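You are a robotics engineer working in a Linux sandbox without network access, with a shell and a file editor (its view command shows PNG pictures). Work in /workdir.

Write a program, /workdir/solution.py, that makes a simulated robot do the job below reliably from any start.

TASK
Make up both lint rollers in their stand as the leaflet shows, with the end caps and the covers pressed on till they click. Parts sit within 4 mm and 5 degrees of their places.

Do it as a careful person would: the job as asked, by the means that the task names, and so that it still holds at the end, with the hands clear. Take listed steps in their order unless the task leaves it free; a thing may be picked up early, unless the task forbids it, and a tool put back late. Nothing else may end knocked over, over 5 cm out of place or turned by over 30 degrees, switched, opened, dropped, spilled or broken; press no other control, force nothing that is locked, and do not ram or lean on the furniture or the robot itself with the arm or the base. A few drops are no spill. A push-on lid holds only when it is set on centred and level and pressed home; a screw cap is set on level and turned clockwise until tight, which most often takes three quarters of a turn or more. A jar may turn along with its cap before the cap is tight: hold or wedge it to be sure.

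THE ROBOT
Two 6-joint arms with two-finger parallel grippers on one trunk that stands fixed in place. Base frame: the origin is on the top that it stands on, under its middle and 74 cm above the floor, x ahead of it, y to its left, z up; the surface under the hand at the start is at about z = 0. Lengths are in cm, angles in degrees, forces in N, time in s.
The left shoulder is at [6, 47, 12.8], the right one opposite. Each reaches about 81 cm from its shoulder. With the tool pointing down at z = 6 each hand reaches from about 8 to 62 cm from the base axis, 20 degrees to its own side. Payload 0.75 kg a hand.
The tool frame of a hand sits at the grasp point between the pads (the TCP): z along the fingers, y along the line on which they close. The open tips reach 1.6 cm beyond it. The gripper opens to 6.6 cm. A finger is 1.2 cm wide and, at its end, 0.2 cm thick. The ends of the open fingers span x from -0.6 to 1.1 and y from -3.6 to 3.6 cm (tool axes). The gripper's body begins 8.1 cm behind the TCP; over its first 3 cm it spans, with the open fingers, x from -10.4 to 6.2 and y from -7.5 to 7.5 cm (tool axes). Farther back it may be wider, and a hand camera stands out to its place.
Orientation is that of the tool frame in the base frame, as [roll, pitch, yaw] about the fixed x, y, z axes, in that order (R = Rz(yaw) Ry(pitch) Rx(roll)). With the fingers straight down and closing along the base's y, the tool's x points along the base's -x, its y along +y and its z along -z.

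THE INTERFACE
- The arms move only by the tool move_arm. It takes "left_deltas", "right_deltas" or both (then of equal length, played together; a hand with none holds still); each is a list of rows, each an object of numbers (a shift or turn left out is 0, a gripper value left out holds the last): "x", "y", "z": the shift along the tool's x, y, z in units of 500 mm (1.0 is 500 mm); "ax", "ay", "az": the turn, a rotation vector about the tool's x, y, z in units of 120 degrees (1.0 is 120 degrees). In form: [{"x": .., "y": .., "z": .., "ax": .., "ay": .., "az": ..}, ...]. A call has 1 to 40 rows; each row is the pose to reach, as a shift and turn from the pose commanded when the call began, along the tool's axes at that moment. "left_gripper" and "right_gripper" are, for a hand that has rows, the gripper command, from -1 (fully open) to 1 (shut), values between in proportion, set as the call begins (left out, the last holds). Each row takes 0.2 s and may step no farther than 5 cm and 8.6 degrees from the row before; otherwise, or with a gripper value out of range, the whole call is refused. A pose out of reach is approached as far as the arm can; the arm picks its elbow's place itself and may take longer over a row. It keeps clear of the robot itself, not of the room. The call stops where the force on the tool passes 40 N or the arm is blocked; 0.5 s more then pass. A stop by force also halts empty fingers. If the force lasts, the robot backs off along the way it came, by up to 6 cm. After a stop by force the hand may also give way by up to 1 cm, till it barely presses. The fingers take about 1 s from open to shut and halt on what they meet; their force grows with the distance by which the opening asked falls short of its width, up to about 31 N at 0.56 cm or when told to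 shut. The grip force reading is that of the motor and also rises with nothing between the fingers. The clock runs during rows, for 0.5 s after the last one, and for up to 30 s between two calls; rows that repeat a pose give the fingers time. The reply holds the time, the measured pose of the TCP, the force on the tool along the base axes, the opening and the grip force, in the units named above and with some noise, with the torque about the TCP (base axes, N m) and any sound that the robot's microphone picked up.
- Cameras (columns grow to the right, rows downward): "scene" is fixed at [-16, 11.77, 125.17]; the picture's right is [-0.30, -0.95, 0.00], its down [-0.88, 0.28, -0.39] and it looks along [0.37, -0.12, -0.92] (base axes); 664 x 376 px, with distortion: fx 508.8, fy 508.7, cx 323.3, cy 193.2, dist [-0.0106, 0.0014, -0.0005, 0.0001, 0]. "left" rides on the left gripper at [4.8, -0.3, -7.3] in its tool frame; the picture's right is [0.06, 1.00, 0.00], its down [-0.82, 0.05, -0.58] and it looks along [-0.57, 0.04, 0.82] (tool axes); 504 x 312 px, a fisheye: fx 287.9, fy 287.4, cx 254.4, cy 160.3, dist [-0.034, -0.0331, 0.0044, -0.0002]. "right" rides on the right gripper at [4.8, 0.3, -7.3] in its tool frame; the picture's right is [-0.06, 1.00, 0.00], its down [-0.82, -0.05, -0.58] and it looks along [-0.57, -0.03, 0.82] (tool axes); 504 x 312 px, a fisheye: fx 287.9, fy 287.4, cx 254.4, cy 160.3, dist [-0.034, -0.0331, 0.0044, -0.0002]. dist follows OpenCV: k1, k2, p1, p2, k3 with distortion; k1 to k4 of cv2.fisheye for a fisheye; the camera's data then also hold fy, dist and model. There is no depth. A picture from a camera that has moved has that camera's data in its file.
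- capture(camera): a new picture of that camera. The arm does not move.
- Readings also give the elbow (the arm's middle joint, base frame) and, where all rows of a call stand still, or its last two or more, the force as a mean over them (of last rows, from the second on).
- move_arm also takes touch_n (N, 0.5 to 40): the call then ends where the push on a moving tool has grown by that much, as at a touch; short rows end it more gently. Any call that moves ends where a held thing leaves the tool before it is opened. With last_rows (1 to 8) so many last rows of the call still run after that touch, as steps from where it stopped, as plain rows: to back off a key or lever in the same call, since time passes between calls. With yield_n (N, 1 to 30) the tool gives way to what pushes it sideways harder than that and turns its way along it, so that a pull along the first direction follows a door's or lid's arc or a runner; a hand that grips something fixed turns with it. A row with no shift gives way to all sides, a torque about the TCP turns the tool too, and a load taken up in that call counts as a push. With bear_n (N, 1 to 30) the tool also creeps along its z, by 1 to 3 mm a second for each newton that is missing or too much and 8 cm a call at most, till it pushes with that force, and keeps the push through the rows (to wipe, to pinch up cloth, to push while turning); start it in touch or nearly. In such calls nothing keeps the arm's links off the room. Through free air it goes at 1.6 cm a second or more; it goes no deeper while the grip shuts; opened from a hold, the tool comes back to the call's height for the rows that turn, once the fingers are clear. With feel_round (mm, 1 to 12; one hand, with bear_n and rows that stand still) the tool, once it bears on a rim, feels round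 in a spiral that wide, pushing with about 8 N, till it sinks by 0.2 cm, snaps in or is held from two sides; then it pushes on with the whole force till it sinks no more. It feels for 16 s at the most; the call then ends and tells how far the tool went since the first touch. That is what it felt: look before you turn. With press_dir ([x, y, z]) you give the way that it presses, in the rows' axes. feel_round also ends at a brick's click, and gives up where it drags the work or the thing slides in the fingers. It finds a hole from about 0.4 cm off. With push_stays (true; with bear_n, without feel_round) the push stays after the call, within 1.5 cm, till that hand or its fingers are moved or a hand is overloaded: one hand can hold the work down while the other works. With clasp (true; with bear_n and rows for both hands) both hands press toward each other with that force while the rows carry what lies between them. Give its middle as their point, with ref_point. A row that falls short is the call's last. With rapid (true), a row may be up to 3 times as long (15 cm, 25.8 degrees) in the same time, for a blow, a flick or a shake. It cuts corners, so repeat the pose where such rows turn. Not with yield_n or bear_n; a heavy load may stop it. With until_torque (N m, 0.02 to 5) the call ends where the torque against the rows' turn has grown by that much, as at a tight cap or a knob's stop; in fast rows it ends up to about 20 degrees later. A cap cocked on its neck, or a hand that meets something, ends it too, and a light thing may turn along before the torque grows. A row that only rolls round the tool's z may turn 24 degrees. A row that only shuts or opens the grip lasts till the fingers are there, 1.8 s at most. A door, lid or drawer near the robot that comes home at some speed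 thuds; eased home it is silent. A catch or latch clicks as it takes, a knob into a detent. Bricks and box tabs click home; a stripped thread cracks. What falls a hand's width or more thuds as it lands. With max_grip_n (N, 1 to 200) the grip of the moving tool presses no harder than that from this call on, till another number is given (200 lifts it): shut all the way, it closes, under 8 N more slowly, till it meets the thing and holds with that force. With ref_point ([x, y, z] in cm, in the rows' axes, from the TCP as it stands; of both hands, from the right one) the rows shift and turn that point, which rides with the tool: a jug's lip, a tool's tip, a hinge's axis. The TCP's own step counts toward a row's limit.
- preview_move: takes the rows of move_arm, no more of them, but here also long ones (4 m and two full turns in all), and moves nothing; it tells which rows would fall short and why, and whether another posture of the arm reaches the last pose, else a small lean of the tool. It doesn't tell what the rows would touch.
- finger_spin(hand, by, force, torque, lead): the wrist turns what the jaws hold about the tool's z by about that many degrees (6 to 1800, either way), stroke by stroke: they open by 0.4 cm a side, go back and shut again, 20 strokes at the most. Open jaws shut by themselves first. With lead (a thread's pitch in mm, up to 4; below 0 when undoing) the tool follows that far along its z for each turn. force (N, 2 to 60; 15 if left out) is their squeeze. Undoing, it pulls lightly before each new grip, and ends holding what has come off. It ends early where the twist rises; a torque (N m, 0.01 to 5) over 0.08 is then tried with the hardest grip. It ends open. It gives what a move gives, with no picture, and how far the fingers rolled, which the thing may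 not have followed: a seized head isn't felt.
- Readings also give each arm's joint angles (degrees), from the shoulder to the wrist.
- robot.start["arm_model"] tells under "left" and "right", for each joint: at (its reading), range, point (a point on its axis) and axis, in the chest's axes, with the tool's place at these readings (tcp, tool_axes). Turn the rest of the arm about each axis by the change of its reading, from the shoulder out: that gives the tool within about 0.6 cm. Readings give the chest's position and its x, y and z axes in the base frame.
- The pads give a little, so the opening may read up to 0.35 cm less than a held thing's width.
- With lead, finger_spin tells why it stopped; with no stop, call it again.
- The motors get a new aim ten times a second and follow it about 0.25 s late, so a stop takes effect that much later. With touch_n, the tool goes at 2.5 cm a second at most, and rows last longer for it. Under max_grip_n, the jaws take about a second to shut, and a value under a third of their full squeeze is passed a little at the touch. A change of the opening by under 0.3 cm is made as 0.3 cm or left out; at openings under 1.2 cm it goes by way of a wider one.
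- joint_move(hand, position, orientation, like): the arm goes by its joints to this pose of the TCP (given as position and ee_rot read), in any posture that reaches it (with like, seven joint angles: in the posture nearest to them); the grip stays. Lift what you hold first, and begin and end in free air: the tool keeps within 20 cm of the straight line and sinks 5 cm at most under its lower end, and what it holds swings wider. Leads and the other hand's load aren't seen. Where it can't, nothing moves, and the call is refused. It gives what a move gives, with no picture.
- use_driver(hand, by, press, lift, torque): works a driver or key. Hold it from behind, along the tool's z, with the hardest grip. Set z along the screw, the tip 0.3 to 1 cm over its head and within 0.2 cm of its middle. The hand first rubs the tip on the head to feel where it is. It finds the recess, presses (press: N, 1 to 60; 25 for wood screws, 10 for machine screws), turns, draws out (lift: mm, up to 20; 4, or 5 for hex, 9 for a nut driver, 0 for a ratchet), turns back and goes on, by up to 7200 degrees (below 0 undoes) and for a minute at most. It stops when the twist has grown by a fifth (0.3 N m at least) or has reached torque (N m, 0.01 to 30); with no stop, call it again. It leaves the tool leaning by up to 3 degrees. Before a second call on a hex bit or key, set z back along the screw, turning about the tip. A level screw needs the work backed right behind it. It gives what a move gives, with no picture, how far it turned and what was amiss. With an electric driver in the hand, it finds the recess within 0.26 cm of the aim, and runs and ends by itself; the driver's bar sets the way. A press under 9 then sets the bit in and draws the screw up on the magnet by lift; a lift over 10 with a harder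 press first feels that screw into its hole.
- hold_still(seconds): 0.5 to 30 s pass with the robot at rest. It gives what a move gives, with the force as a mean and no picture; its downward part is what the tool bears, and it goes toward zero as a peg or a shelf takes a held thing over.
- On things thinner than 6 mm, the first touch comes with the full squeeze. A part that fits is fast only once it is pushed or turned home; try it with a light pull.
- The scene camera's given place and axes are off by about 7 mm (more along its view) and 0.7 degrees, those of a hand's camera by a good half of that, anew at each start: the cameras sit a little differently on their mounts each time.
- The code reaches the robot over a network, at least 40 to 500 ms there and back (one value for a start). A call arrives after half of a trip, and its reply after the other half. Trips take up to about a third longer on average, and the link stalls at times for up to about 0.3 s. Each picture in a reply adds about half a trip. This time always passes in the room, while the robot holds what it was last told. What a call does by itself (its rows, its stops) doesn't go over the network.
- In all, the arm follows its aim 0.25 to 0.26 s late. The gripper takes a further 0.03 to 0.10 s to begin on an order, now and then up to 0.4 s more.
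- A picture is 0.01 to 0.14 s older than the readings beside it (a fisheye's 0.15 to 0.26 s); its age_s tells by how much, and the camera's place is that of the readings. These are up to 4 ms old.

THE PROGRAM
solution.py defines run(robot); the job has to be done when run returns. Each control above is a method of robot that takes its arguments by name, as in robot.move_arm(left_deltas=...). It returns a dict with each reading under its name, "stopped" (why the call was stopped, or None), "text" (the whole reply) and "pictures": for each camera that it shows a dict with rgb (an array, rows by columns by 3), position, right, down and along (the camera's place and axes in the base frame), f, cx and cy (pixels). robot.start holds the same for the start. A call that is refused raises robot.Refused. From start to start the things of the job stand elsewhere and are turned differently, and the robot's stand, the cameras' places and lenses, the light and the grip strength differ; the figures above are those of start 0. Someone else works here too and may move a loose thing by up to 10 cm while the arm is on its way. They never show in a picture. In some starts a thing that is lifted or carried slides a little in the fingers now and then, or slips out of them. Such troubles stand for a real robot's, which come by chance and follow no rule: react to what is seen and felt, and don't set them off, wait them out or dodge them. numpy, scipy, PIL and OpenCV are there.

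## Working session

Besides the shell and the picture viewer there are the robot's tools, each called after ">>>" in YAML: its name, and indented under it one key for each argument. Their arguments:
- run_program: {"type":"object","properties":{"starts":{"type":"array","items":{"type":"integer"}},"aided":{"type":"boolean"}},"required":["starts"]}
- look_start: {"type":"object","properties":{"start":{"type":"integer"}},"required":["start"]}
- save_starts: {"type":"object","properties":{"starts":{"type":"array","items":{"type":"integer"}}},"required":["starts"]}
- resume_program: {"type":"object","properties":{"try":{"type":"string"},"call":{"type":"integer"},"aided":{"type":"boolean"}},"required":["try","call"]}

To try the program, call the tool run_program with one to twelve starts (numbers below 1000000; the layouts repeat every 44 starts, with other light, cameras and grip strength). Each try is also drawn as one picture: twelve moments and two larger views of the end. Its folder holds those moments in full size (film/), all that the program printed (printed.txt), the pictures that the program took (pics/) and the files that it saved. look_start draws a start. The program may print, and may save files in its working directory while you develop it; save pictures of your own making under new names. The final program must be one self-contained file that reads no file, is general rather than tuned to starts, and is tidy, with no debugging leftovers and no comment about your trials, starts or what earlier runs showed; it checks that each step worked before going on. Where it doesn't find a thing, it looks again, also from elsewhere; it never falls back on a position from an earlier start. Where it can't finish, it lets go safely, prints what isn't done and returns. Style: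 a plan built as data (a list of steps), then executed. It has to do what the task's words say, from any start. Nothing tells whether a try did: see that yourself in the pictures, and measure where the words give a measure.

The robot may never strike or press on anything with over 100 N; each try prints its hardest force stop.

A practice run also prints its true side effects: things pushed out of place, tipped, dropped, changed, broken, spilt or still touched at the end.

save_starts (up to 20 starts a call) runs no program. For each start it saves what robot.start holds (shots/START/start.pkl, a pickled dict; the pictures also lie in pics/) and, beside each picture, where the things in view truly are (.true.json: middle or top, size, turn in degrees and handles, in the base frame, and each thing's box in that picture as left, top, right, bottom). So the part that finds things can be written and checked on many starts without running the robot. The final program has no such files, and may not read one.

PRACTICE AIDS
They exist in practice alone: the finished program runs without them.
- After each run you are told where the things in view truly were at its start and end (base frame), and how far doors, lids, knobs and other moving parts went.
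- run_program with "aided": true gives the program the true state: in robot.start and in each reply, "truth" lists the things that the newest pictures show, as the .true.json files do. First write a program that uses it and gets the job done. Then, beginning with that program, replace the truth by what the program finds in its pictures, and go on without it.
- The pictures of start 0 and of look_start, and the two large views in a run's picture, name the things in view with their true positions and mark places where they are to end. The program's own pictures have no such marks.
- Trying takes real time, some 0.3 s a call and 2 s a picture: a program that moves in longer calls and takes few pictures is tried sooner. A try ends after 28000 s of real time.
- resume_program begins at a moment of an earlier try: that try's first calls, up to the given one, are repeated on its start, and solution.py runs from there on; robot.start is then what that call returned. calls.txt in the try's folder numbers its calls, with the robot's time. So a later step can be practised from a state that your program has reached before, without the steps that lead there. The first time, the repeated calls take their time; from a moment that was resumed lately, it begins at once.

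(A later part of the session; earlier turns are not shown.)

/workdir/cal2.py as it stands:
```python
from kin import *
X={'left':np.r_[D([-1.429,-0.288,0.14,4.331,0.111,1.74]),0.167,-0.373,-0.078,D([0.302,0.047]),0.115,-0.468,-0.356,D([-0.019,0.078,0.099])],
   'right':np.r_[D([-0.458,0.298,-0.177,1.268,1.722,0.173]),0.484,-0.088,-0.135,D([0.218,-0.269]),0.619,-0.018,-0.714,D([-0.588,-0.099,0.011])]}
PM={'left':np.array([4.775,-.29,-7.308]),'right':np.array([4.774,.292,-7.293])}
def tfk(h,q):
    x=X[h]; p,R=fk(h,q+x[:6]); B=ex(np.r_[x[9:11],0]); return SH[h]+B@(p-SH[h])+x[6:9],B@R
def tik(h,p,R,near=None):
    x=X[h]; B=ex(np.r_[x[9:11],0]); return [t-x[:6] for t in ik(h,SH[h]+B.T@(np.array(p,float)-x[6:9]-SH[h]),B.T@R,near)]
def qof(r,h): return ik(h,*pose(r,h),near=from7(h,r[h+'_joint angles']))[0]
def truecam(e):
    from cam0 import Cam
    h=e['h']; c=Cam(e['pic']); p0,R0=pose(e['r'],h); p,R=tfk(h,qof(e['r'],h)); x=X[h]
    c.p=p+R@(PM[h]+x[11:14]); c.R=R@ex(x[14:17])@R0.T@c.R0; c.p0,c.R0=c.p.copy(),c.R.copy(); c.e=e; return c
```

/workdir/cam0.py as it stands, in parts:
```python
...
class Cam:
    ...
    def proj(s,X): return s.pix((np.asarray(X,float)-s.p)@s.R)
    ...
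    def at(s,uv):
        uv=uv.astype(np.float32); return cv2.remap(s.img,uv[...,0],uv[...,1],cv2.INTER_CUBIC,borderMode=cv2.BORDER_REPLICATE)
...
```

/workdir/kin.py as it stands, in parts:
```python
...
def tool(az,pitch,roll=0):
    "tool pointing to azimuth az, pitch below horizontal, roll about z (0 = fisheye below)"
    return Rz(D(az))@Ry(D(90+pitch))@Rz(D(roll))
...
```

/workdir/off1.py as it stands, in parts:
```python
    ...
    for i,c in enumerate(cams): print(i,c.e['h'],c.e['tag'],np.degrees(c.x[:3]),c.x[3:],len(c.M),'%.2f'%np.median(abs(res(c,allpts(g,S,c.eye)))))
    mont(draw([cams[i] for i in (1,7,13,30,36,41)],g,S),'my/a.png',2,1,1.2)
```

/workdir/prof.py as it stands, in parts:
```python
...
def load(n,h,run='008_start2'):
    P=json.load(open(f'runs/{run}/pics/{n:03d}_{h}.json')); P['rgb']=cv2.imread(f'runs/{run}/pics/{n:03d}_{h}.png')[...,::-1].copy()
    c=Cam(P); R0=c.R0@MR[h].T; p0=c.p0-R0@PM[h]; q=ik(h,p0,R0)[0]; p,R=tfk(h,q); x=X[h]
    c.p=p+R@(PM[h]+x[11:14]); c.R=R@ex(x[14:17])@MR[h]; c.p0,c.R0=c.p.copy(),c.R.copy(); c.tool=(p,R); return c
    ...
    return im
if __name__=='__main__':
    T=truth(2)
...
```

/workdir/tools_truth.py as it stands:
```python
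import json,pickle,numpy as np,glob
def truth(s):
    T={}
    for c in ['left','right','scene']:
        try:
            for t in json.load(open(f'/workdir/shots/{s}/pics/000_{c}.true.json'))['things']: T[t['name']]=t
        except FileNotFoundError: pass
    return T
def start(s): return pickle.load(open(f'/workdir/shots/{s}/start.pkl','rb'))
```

View /workdir/my/large.png

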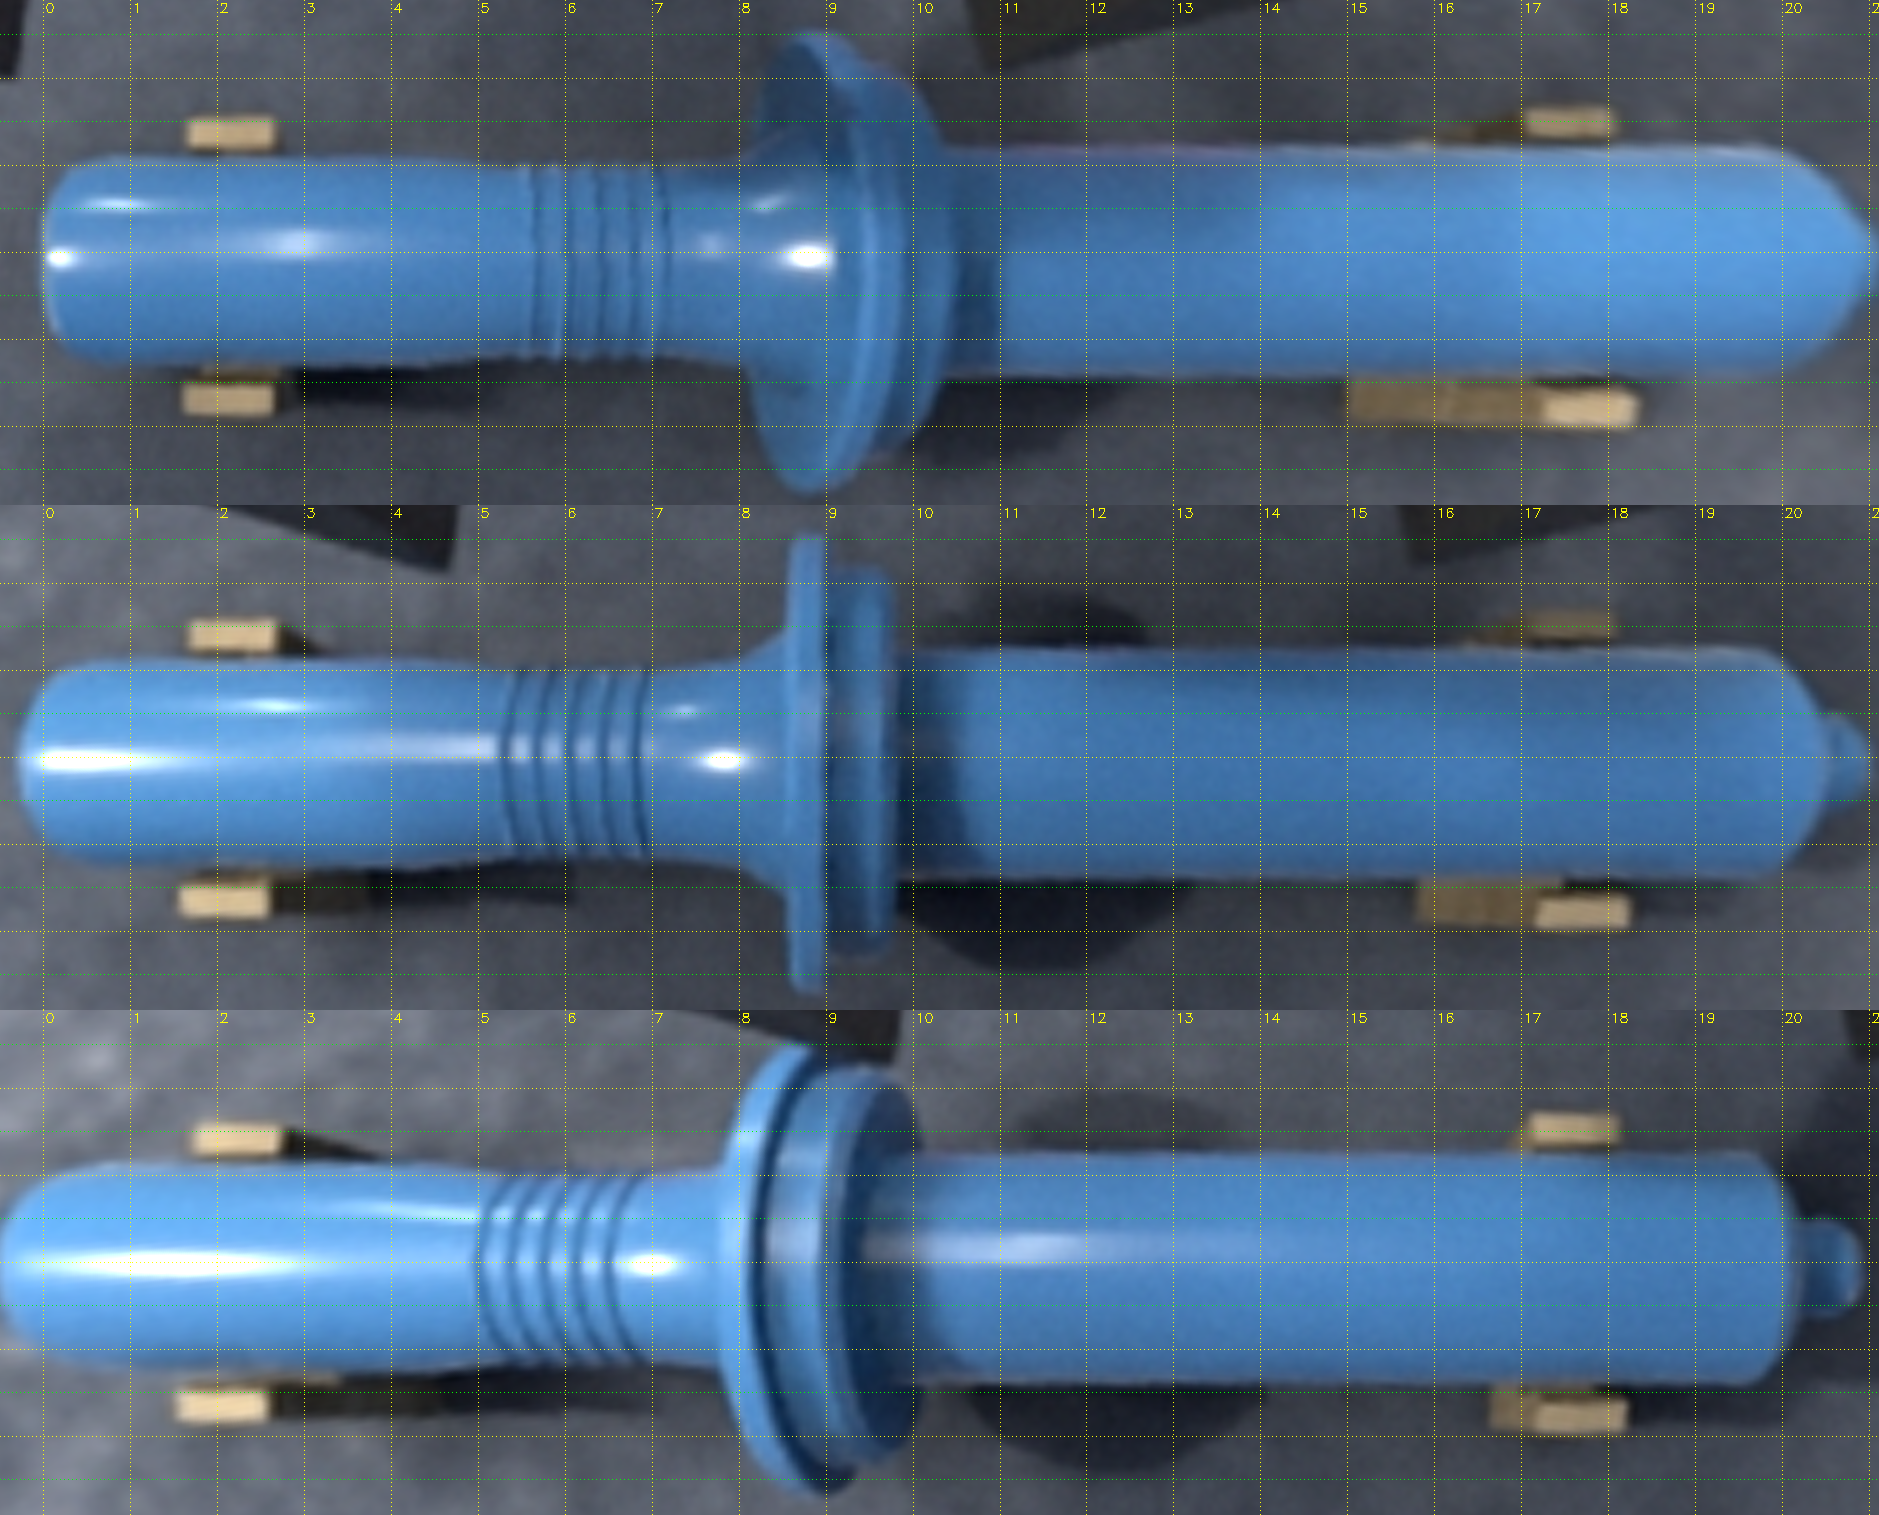

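View /workdir/my/small.png

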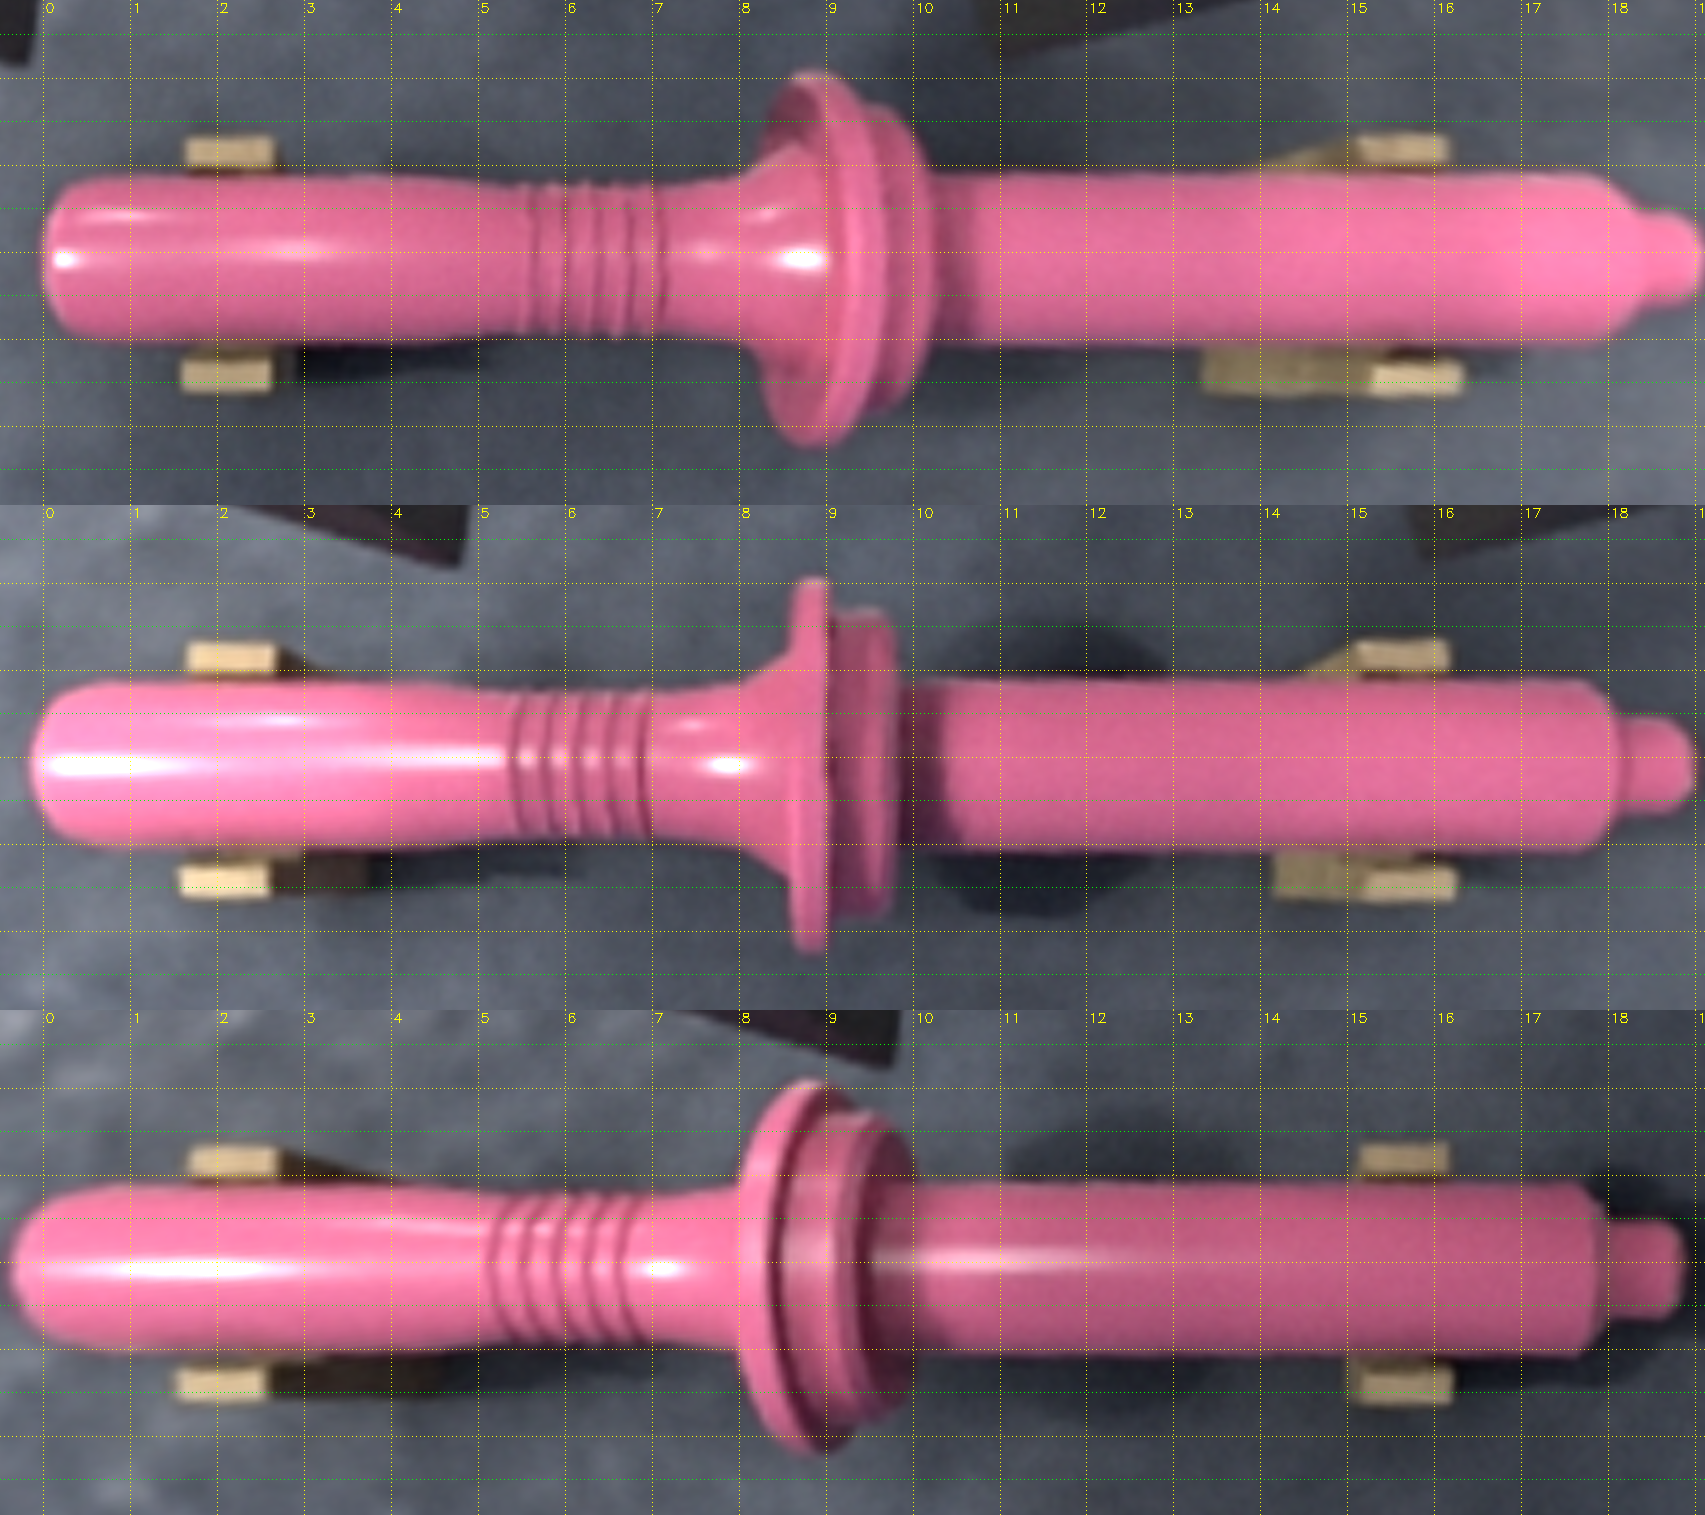

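```bash
cd /workdir; cat > prof2.py <<'E'
from prof import *
def plane(c,o,u,v,u0,u1,v0,v1,res=.03,g=2.2):
    b,a=np.meshgrid(np.arange(v0,v1,res),np.arange(u0,u1,res),indexing='ij')
    im=np.clip(c.at(c.proj(o+a[...,None]*u+b[...,None]*v))*g,0,255).astype(np.uint8)[...,::-1].copy()
    for k in np.arange(np.ceil(u0/2)*2,u1,2): x=int((k-u0)/res); im[::4,x]=(0,255,255); cv2.putText(im,'%d'%k,(x+2,12),0,.45,(0,0,255),1)
    for k in np.arange(np.ceil(v0/2)*2,v1,2): y=int((k-v0)/res); im[y,::4]=(0,255,255); cv2.putText(im,'%d'%k,(2,y+12),0,.45,(0,0,255),1)
    return im
if __name__=='__main__':
    o=np.array([28,20,29.]); R=tool(-90,90,-90); R2=tool(-90,90,0)
    a=plane(load(81,'right'),o,R[:,0],R[:,2],-14,9,-27,4); b=plane(load(84,'right'),o,R2[:,1],R2[:,2],-10,10,-27,4); c=plane(load(55,'right'),o,R2[:,1],R2[:,2],-8,8,-27,4)
    cv2.imwrite('my/a.png',np.hstack([a,b,c]))
E
python3 prof2.py
```

```text
(no output)
```

View /workdir/my/a.png

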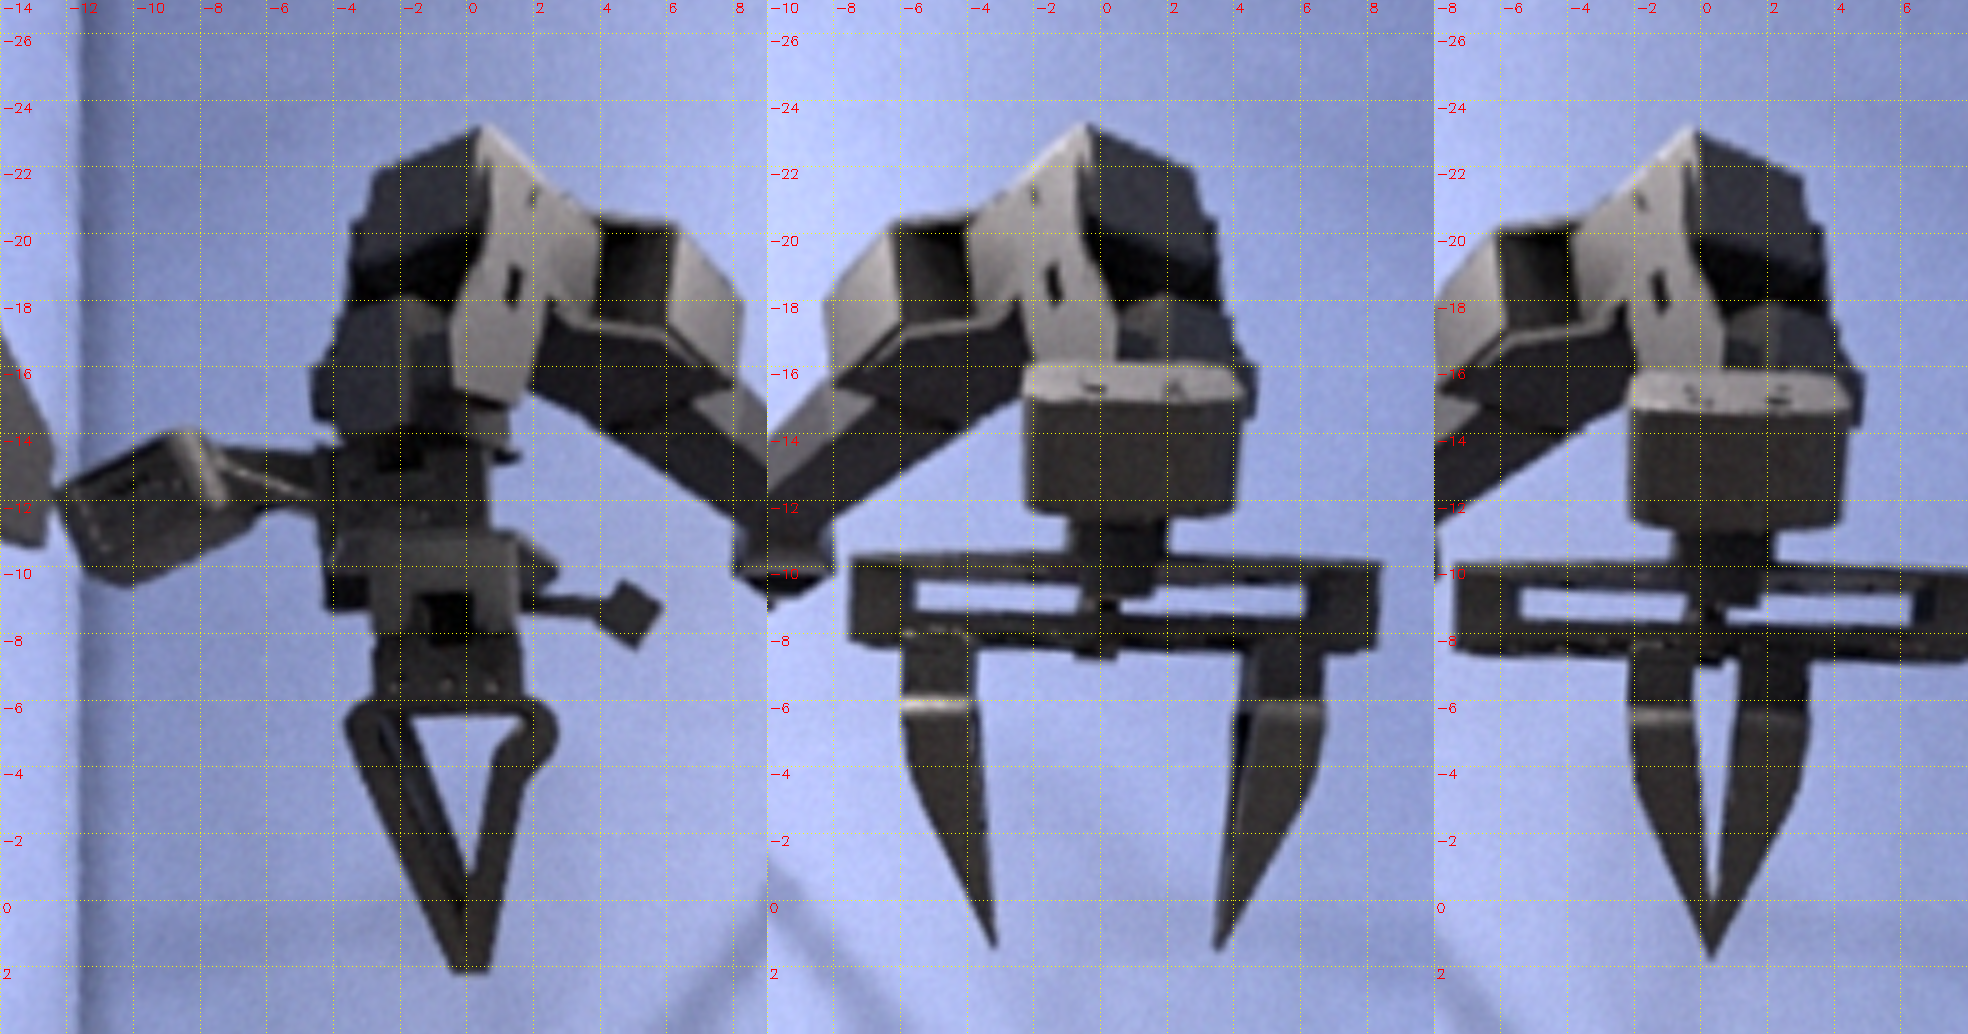

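```bash
cd /workdir; python3 - <<'E'
from tools_truth import *
s=start(0); print({k:(v if k not in('pictures','arm_model','text') else '...') for k,v in s.items()})
print(s['text'][:1500])
for i in range(0,44,4):
    s=start(i); T=truth(i); print(i,s['left_position'],s['right_position'],s['pictures']['scene']['position'],s['pictures']['left']['f'],s['left_width'],[ (n,t['centre'],t['size'],t['yaw']) for n,t in T.items() if 'leaf' in n or 'instr' in n])
print(truth(0).keys())
E
ls runs/007_start2 runs/006_start2; cat fr2.py | head -40
```

```text
{'stopped': None, 'text': '...', 't': 0.0, 'left_position': [34.66, 23.47, 22.54], 'left_ee_rot': [179.7, -0.5, 179.9], 'left_ft_force': [-0.4, -0.2, -0.7], 'left_wrist_torque': [0.0, -0.05, 0.01], 'left_width': 6.61, 'left_grasp_force': 0.1, 'left_joint angles': [39.4, 2.6, 0.0, 87.4, 0.1, 90.7, 39.2], 'left_elbow': [11.59, 42.39, 42.51], 'right_position': [34.77, -6.81, 22.33], 'right_ee_rot': [-179.3, -0.5, -179.9], 'right_ft_force': [0.3, 0.6, -0.2], 'right_wrist_torque': [0.03, 0.03, -0.02], 'right_width': 6.61, 'right_grasp_force': 0.2, 'right_joint angles': [54.4, 30.9, 0.0, 45.9, 0.0, 104.0, 54.3], 'right_elbow': [17.9, -30.31, 35.51], 'chest position': [-0.01, 0.01, 12.8], 'chest axes': [[1.0, 0.0, 0.0], [0.0, 1.0, 0.0], [0.0, 0.0, 1.0]], 'pictures': '...', 'arm_model': '...'}
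t: 0.0
left_position: [34.66, 23.47, 22.54]
left_ee_rot: [179.7, -0.5, 179.9]
left_ft_force: [-0.4, -0.2, -0.7]
left_wrist_torque: [0.0, -0.05, 0.01]
left_width: 6.61
left_grasp_force: 0.1
left_joint angles: [39.4, 2.6, 0.0, 87.4, 0.1, 90.7, 39.2]
left_elbow: [11.59, 42.39, 42.51]
right_position: [34.77, -6.81, 22.33]
right_ee_rot: [-179.3, -0.5, -179.9]
right_ft_force: [0.3, 0.6, -0.2]
right_wrist_torque: [0.03, 0.03, -0.02]
right_width: 6.61
right_grasp_force: 0.2
right_joint angles: [54.4, 30.9, 0.0, 45.9, 0.0, 104.0, 54.3]
right_elbow: [17.9, -30.31, 35.51]
chest position: [-0.01, 0.01, 12.8]
chest axes: [[1.0, 0.0, 0.0], [0.0, 1.0, 0.0], [0.0, 0.0, 1.0]]
0 [34.66, 23.47, 22.54] [34.77, -6.81, 22.33] [-16.    11.77 125.17] 287.9 6.61 [('lint roller leaflet', [62.0, -1.0, 13.3], [42.0, 19.3, 26.5], -90.0)]
4 [36.07, 21.24, 22.49] [34.79, -6.65, 22.36] [ -9.31  10.54 130.07] 287.9 6.59 [('lint roller leaflet', [62.3, -4.5, 13.3], [42.0, 19.3, 26.5], -90.0)]
8 [33.96, 10.21, 22.41] [35.72, -21.85, 22.54] [ 5.46  9.48 97.69] 287.9 6.59 [('lint roller leaflet', [62.0, -6.0, 13.3], [42.0, 19.3, 26.5], -90.0)]
12 [31.31, 27.84, 34.07] [29.0, -1.08, 22.27] [11.27 19.38 96.08] 287.9 6.59 [('lint roller leaflet', [62.1, 0.3, 13.3], [42.0, 19.3, 26.5], -90.0)]
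16 [27.68, 22.18, 29.79] [34.33, -8.67, 22.32] [  8.94 -12.62  98.52] 287.9 6.6 [('lint roller leaflet', [62.0, -1.0, 13.3], [42.0, 19.3, 26.5], -90.0)]
20 [29.7, 19.38, 25.91] [28.27, -6.4, 26.93] [ -7.48  24.44 129.9 ] 287.9 6.61 [('lint roller leaflet', [62.0, -1.0, 13.3], [42.0, 19.3, 26.5], -90.0)]
24 [36.23, 31.24, 22.64] [35.25, -4.23, 22.46] [ -1.64  23.33 129.4 ] 287.9 6.59 [('lint roller leaflet', [62.0, 6.8, 13.3], [42.0, 19.3, 26.5], -90.0)]
28 [31.5, 16.31, 27.12] [33.31, -12.11, 22.44] [-3.12 -3.36 95.29] 287.9 6.59 [('lint roller leaflet', [62.1, -2.1, 13.3], [42.0, 19.3, 26.5], -90.0)]
32 [29.28, 20.01, 31.52] [34.14, -9.24, 22.39] [14.98 11.05 95.62] 287.9 6.6 [('lint roller leaflet', [62.0, -1.0, 13.3], [42.0, 19.3, 26.5], -90.0)]
36 [28.74, 20.71, 29.01] [35.05, -5.16, 22.23] [ 4.52  0.51 99.43] 287.9 6.61 [('lint roller leaflet', [62.0, -1.0, 13.3], [42.0, 19.3, 26.5], -90.0)]
40 [36.84, 19.94, 22.51] [34.42, -8.24, 22.38] [ -2.8   33.31 128.09] 287.9 6.6 [('lint roller leaflet', [62.0, -1.0, 13.3], [42.0, 19.3, 26.5], -90.0)]
dict_keys(['large roller handle', 'large sticky roll', 'small roller handle', 'small sticky roll', 'large end cap', 'large roller cover', 'small end cap', 'small roller cover', 'lint roller stand', 'lint roller board', 'lint roller leaflet'])
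runs/006_start2:
calls.txt
film
film.png
log.pkl
pics
printed.txt
solution.py

runs/007_start2:
calls.txt
film
film.png
log.pkl
pics
printed.txt
solution.py
from kin import *
import pickle,sys
np.set_printoptions(precision=2,suppress=True,linewidth=220,floatmode='fixed',sign=' ')
log=pickle.load(open(sys.argv[1]+'/log.pkl','rb'))
for h,tag,t,r in log[1:]:
    if tag=='jm': t0=t
    q=from7(h,r[h+'_joint angles']); p,R=pose(r,h); pc,Rc=fk(h,t); pq,Rq=fk(h,q)
    print('%4s %4.1f'%(tag,r['t']),np.degrees(t-q),pc-p,r[h+'_ft_force'],r[h+'_wrist_torque'])
```

```bash
cd /workdir; cat runs/007_start2/solution.py | head -40; python3 fr2.py runs/007_start2 | head -70
```

```text
import sys; sys.path.insert(0,'/workdir')
from kin import *
import pickle
def run(robot):
    log=[]; cmd={}
    def jm(h,t):
        p,R=fk(h,t); r=robot.joint_move(hand=h,position=[float(v) for v in p],orientation=eul(R),like=to7(h,t)); cmd[h]=t.copy(); log.append((h,'jm',t.copy(),r)); return r
    def rows(h,ts,tag,**kw):
        p0,R0=fk(h,cmd[h]); out=[]
        for t in ts:
            p,R=fk(h,t); out.append(dict(zip(('x','y','z','ax','ay','az'),map(float,np.r_[R0.T@(p-p0)/50,np.degrees(rv(R0.T@R))/120]))))
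        r=robot.move_arm(**{h+'_deltas':out},**kw); cmd[h]=ts[-1].copy(); log.append((h,tag,ts[-1].copy(),r)); return r
    h='right'
    jm('left',ik('left',np.array([30,42,28.]),tool(0,90))[0])
    t0=ik(h,np.array([30,-4,26.]),tool(62,90))[0]; jm(h,t0)
    def hold(n):
        for k in range(n): log.append((h,'hold',cmd[h].copy(),robot.hold_still(seconds=.5)))
    hold(3)
    for k in range(3): rows(h,[cmd[h]+D(.5)],'step'); hold(3)
    for k in range(3): rows(h,[cmd[h]+D(.5)*(i+1)/6 for i in range(6)],'ramp'); hold(2)
    for j in (4,2,3):
        for k in range(5): rows(h,[cmd[h]+D(.3)*np.eye(6)[j]],'one%d'%j); hold(1)
    pickle.dump(log,open('log.pkl','wb'))
  jm  3.2 [ 0.13 -0.44 -0.67  0.00  0.01 -0.37] [-0.09  0.02  0.67] [-9.9, -16.6, -10.7] [0.18, -0.09, -0.02]
hold  4.5 [ 0.13 -0.64 -0.17  0.00 -0.19 -0.27] [-0.07 -0.03  0.64] [-4.8, -9.1, -4.3] [-0.06, -0.01, -0.07]
hold  5.7 [ 0.13 -0.64 -0.17  0.00 -0.19 -0.27] [-0.08 -0.02  0.65] [-4.7, -7.8, -3.7] [-0.09, -0.01, -0.06]
hold  6.9 [ 0.03 -0.64 -0.17  0.00 -0.19 -0.27] [-0.08 -0.03  0.65] [-3.3, -7.8, -3.4] [-0.08, -0.01, -0.08]
step  7.8 [ 0.13 -0.24 -0.97  0.20  0.51  0.23] [-0.21  0.02  0.67] [5.5, 7.3, 7.0] [-0.19, 0.07, 0.02]
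hold  9.1 [ 0.13 -0.24 -1.17  0.20  0.61  0.23] [-0.17  0.02  0.78] [4.2, 7.3, 6.0] [-0.22, 0.02, 0.05]
hold 10.3 [ 0.13 -0.24 -1.17  0.20  0.61  0.23] [-0.16  0.02  0.81] [4.6, 6.0, 5.8] [-0.17, 0.04, 0.01]
hold 11.5 [ 0.13 -0.24 -1.27  0.20  0.61  0.23] [-0.15  0.02  0.83] [3.7, 5.8, 5.7] [-0.16, 0.03, 0.01]
step 12.6 [ 0.13 -0.04 -0.77  0.20  0.51  0.13] [-0.19  0.05  0.44] [-5.0, -9.4, -5.1] [0.15, -0.12, -0.07]
hold 13.8 [ 0.13 -0.34 -0.77  0.10  0.21  0.13] [-0.13  0.05  0.60] [-6.7, -13.6, -6.5] [0.14, -0.14, 0.0]
hold 15.0 [ 0.13 -0.34 -0.67  0.10  0.21  0.13] [-0.13  0.04  0.60] [-6.6, -12.3, -6.0] [0.17, -0.16, -0.01]
hold 16.2 [ 0.13 -0.34 -0.67  0.10  0.21  0.13] [-0.12  0.03  0.60] [-5.6, -11.8, -5.8] [0.17, -0.12, -0.04]
step 17.2 [ 0.13 -0.24 -0.57  0.30  0.21  0.03] [-0.15  0.05  0.44] [-6.3, -13.5, -6.4] [0.17, -0.1, 0.05]
hold 18.4 [ 0.03 -0.54 -0.47  0.20 -0.09 -0.07] [-0.08  0.02  0.69] [-2.6, -6.7, -1.6] [-0.12, 0.01, 0.0]
hold 19.6 [ 0.03 -0.54 -0.47  0.20 -0.09 -0.07] [-0.08  0.01  0.69] [-2.5, -5.5, -2.4] [-0.15, 0.03, -0.01]
hold 20.9 [ 0.03 -0.64 -0.47  0.20 -0.09 -0.07] [-0.07 -0.00  0.70] [-2.0, -6.0, -1.5] [-0.11, -0.01, -0.06]
ramp 22.8 [ 0.03 -0.34 -0.37  0.10  0.21  0.13] [-0.12 -0.03  0.46] [1.2, 0.1, 2.7] [0.03, -0.08, 0.02]
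hold 24.1 [ 0.03 -0.34 -0.37  0.10  0.21  0.03] [-0.09 -0.03  0.49] [-3.6, -7.0, -1.3] [0.14, -0.14, -0.03]
hold 25.3 [ 0.03 -0.34 -0.37  0.10  0.11  0.03] [-0.08 -0.02  0.51] [-4.5, -8.7, -4.5] [0.16, -0.13, -0.01]
ramp 27.2 [ 0.13 -0.44 -0.47  0.30  0.21  0.03] [-0.17  0.03  0.58] [-4.7, -10.1, -3.0] [0.13, -0.06, 0.01]
hold 28.5 [ 0.13 -0.44 -0.47  0.30  0.21  0.03] [-0.17  0.02  0.59] [-3.2, -8.3, -3.3] [0.14, -0.02, 0.02]
hold 29.7 [ 0.03 -0.44 -0.47  0.30  0.21  0.03] [-0.16  0.01  0.59] [-3.3, -8.2, -3.2] [0.11, -0.03, 0.03]
ramp 31.6 [ 0.23 -0.54 -0.37  0.10  0.21  0.13] [-0.21  0.01  0.59] [-3.8, -9.3, -3.9] [0.18, -0.13, -0.02]
hold 32.8 [ 0.13 -0.54 -0.37  0.10  0.11  0.13] [-0.18  0.00  0.60] [-4.5, -9.0, -2.7] [0.15, -0.18, -0.02]
hold 34.0 [ 0.13 -0.54 -0.37  0.10  0.11  0.13] [-0.17  0.00  0.61] [-3.9, -8.8, -3.0] [0.16, -0.13, -0.02]
one4 35.0 [ 0.13 -0.54 -0.37  0.10  0.41  0.13] [-0.21 -0.10  0.64] [1.8, 2.8, 3.2] [0.0, -0.04, 0.01]
hold 36.2 [ 0.13 -0.54 -0.37  0.10  0.41  0.13] [-0.23 -0.08  0.69] [1.9, 2.0, 3.6] [-0.07, -0.07, 0.02]
one4 37.2 [ 0.13 -0.64 -0.57 -0.10  0.41  0.13] [-0.14 -0.09  0.76] [3.8, 5.8, 4.7] [-0.19, 0.04, 0.02]
hold 38.4 [ 0.13 -0.64 -0.97 -0.00  0.51  0.13] [-0.12 -0.06  0.93] [-3.5, -7.5, -3.9] [0.17, -0.06, 0.04]
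one4 39.3 [ 0.03 -0.64 -0.87  0.10  0.41  0.13] [-0.10 -0.04  0.93] [-3.8, -8.8, -4.3] [0.22, -0.05, 0.03]
hold 40.6 [ 0.03 -0.64 -0.87  0.10  0.41  0.13] [-0.09 -0.04  0.93] [-3.5, -8.4, -4.4] [0.17, -0.05, 0.01]
one4 41.5 [ 0.03 -0.64 -0.97  0.10  0.51  0.13] [-0.09 -0.04  0.97] [-4.4, -7.9, -2.7] [0.21, -0.05, 0.04]
hold 42.7 [ 0.03 -0.64 -0.87  0.10  0.21  0.13] [-0.08  0.02  0.92] [-6.7, -14.6, -8.3] [0.18, -0.17, 0.0]
one4 43.7 [ 0.03 -0.64 -0.77  0.10  0.51  0.13] [-0.12 -0.08  0.93] [0.5, 0.2, 0.7] [-0.1, -0.01, -0.02]
hold 44.9 [ 0.03 -0.64 -0.87  0.10  0.51  0.13] [-0.12 -0.08  0.94] [0.2, 0.3, 1.4] [-0.11, -0.01, -0.01]
one2 45.8 [ 0.03 -0.64 -0.57  0.20  0.31  0.13] [-0.11 -0.08  0.82] [-4.6, -9.8, -4.6] [0.22, 0.01, 0.0]
hold 47.0 [ 0.03 -0.64 -0.47  0.20  0.21  0.13] [-0.11 -0.08  0.81] [-4.5, -9.3, -3.9] [0.21, -0.06, 0.02]
one2 48.0 [ 0.03 -0.64 -0.17  0.10  0.01  0.13] [-0.05 -0.07  0.64] [-3.3, -6.4, -3.8] [0.2, -0.14, -0.04]
hold 49.2 [ 0.03 -0.74 -0.17 -0.00  0.01  0.13] [-0.05 -0.07  0.65] [-4.5, -7.3, -2.9] [0.19, -0.15, -0.08]
one2 50.2 [ 0.03 -0.74 -0.27 -0.00  0.21  0.13] [-0.07 -0.09  0.76] [3.0, 8.6, 5.6] [-0.23, 0.05, -0.02]
hold 51.4 [ 0.03 -0.74 -0.37 -0.00  0.21  0.13] [-0.07 -0.09  0.80] [3.8, 6.9, 5.2] [-0.2, 0.04, -0.02]
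one2 52.3 [ 0.03 -0.74 -0.17  0.10  0.21  0.13] [-0.12 -0.16  0.68] [0.5, 0.6, 1.0] [0.15, -0.04, 0.03]
hold 53.6 [ 0.03 -0.74 -0.17  0.10  0.21  0.13] [-0.12 -0.16  0.70] [1.1, 1.7, 1.8] [0.11, 0.03, 0.02]
one2 54.5 [ 0.03 -0.74  0.13 -0.00  0.11  0.13] [-0.07 -0.15  0.59] [-2.4, -4.7, -1.5] [0.14, -0.11, -0.02]
hold 55.7 [ 0.03 -0.74  0.13 -0.00  0.01  0.13] [-0.06 -0.14  0.61] [-0.6, 0.2, 2.4] [0.03, -0.08, -0.01]
one3 56.7 [ 0.03 -0.84  0.03  0.30  0.01  0.13] [-0.18 -0.08  0.65] [3.9, 7.5, 6.0] [-0.14, 0.04, 0.0]
hold 57.9 [ 0.03 -0.84 -0.07  0.30  0.01  0.13] [-0.17 -0.07  0.69] [3.2, 5.4, 4.7] [-0.11, 0.01, 0.02]
one3 58.8 [ 0.03 -0.84 -0.07  0.10  0.11  0.13] [-0.10 -0.09  0.69] [3.7, 5.7, 3.7] [-0.11, -0.01, -0.01]
hold 60.1 [ 0.03 -0.84 -0.17  0.10  0.11  0.13] [-0.09 -0.09  0.72] [2.7, 4.7, 3.3] [-0.1, -0.01, 0.02]
one3 61.0 [ 0.03 -0.84 -0.17 -0.00  0.11  0.13] [-0.05 -0.10  0.73] [-2.1, -5.5, -2.1] [0.1, -0.1, 0.04]
hold 62.2 [ 0.03 -0.84 -0.17 -0.00  0.11  0.13] [-0.04 -0.10  0.74] [-2.6, -3.8, -1.5] [0.03, -0.08, -0.01]
one3 63.2 [ 0.03 -0.84 -0.17  0.20  0.11  0.13] [-0.12 -0.07  0.76] [-1.2, -4.2, -0.4] [0.03, -0.06, 0.01]
hold 64.4 [ 0.03 -0.84 -0.17  0.20  0.11  0.13] [-0.12 -0.08  0.77] [-1.6, -3.2, 0.0] [0.0, -0.06, -0.01]
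one3 65.3 [ 0.03 -0.84 -0.17  0.10  0.11  0.13] [-0.08 -0.10  0.80] [-1.5, -4.9, -1.3] [0.11, -0.14, -0.02]
hold 66.6 [ 0.03 -0.84 -0.17  0.10  0.11  0.13] [-0.08 -0.10  0.81] [-1.7, -4.0, -1.3] [0.06, -0.09, 0.0]
```

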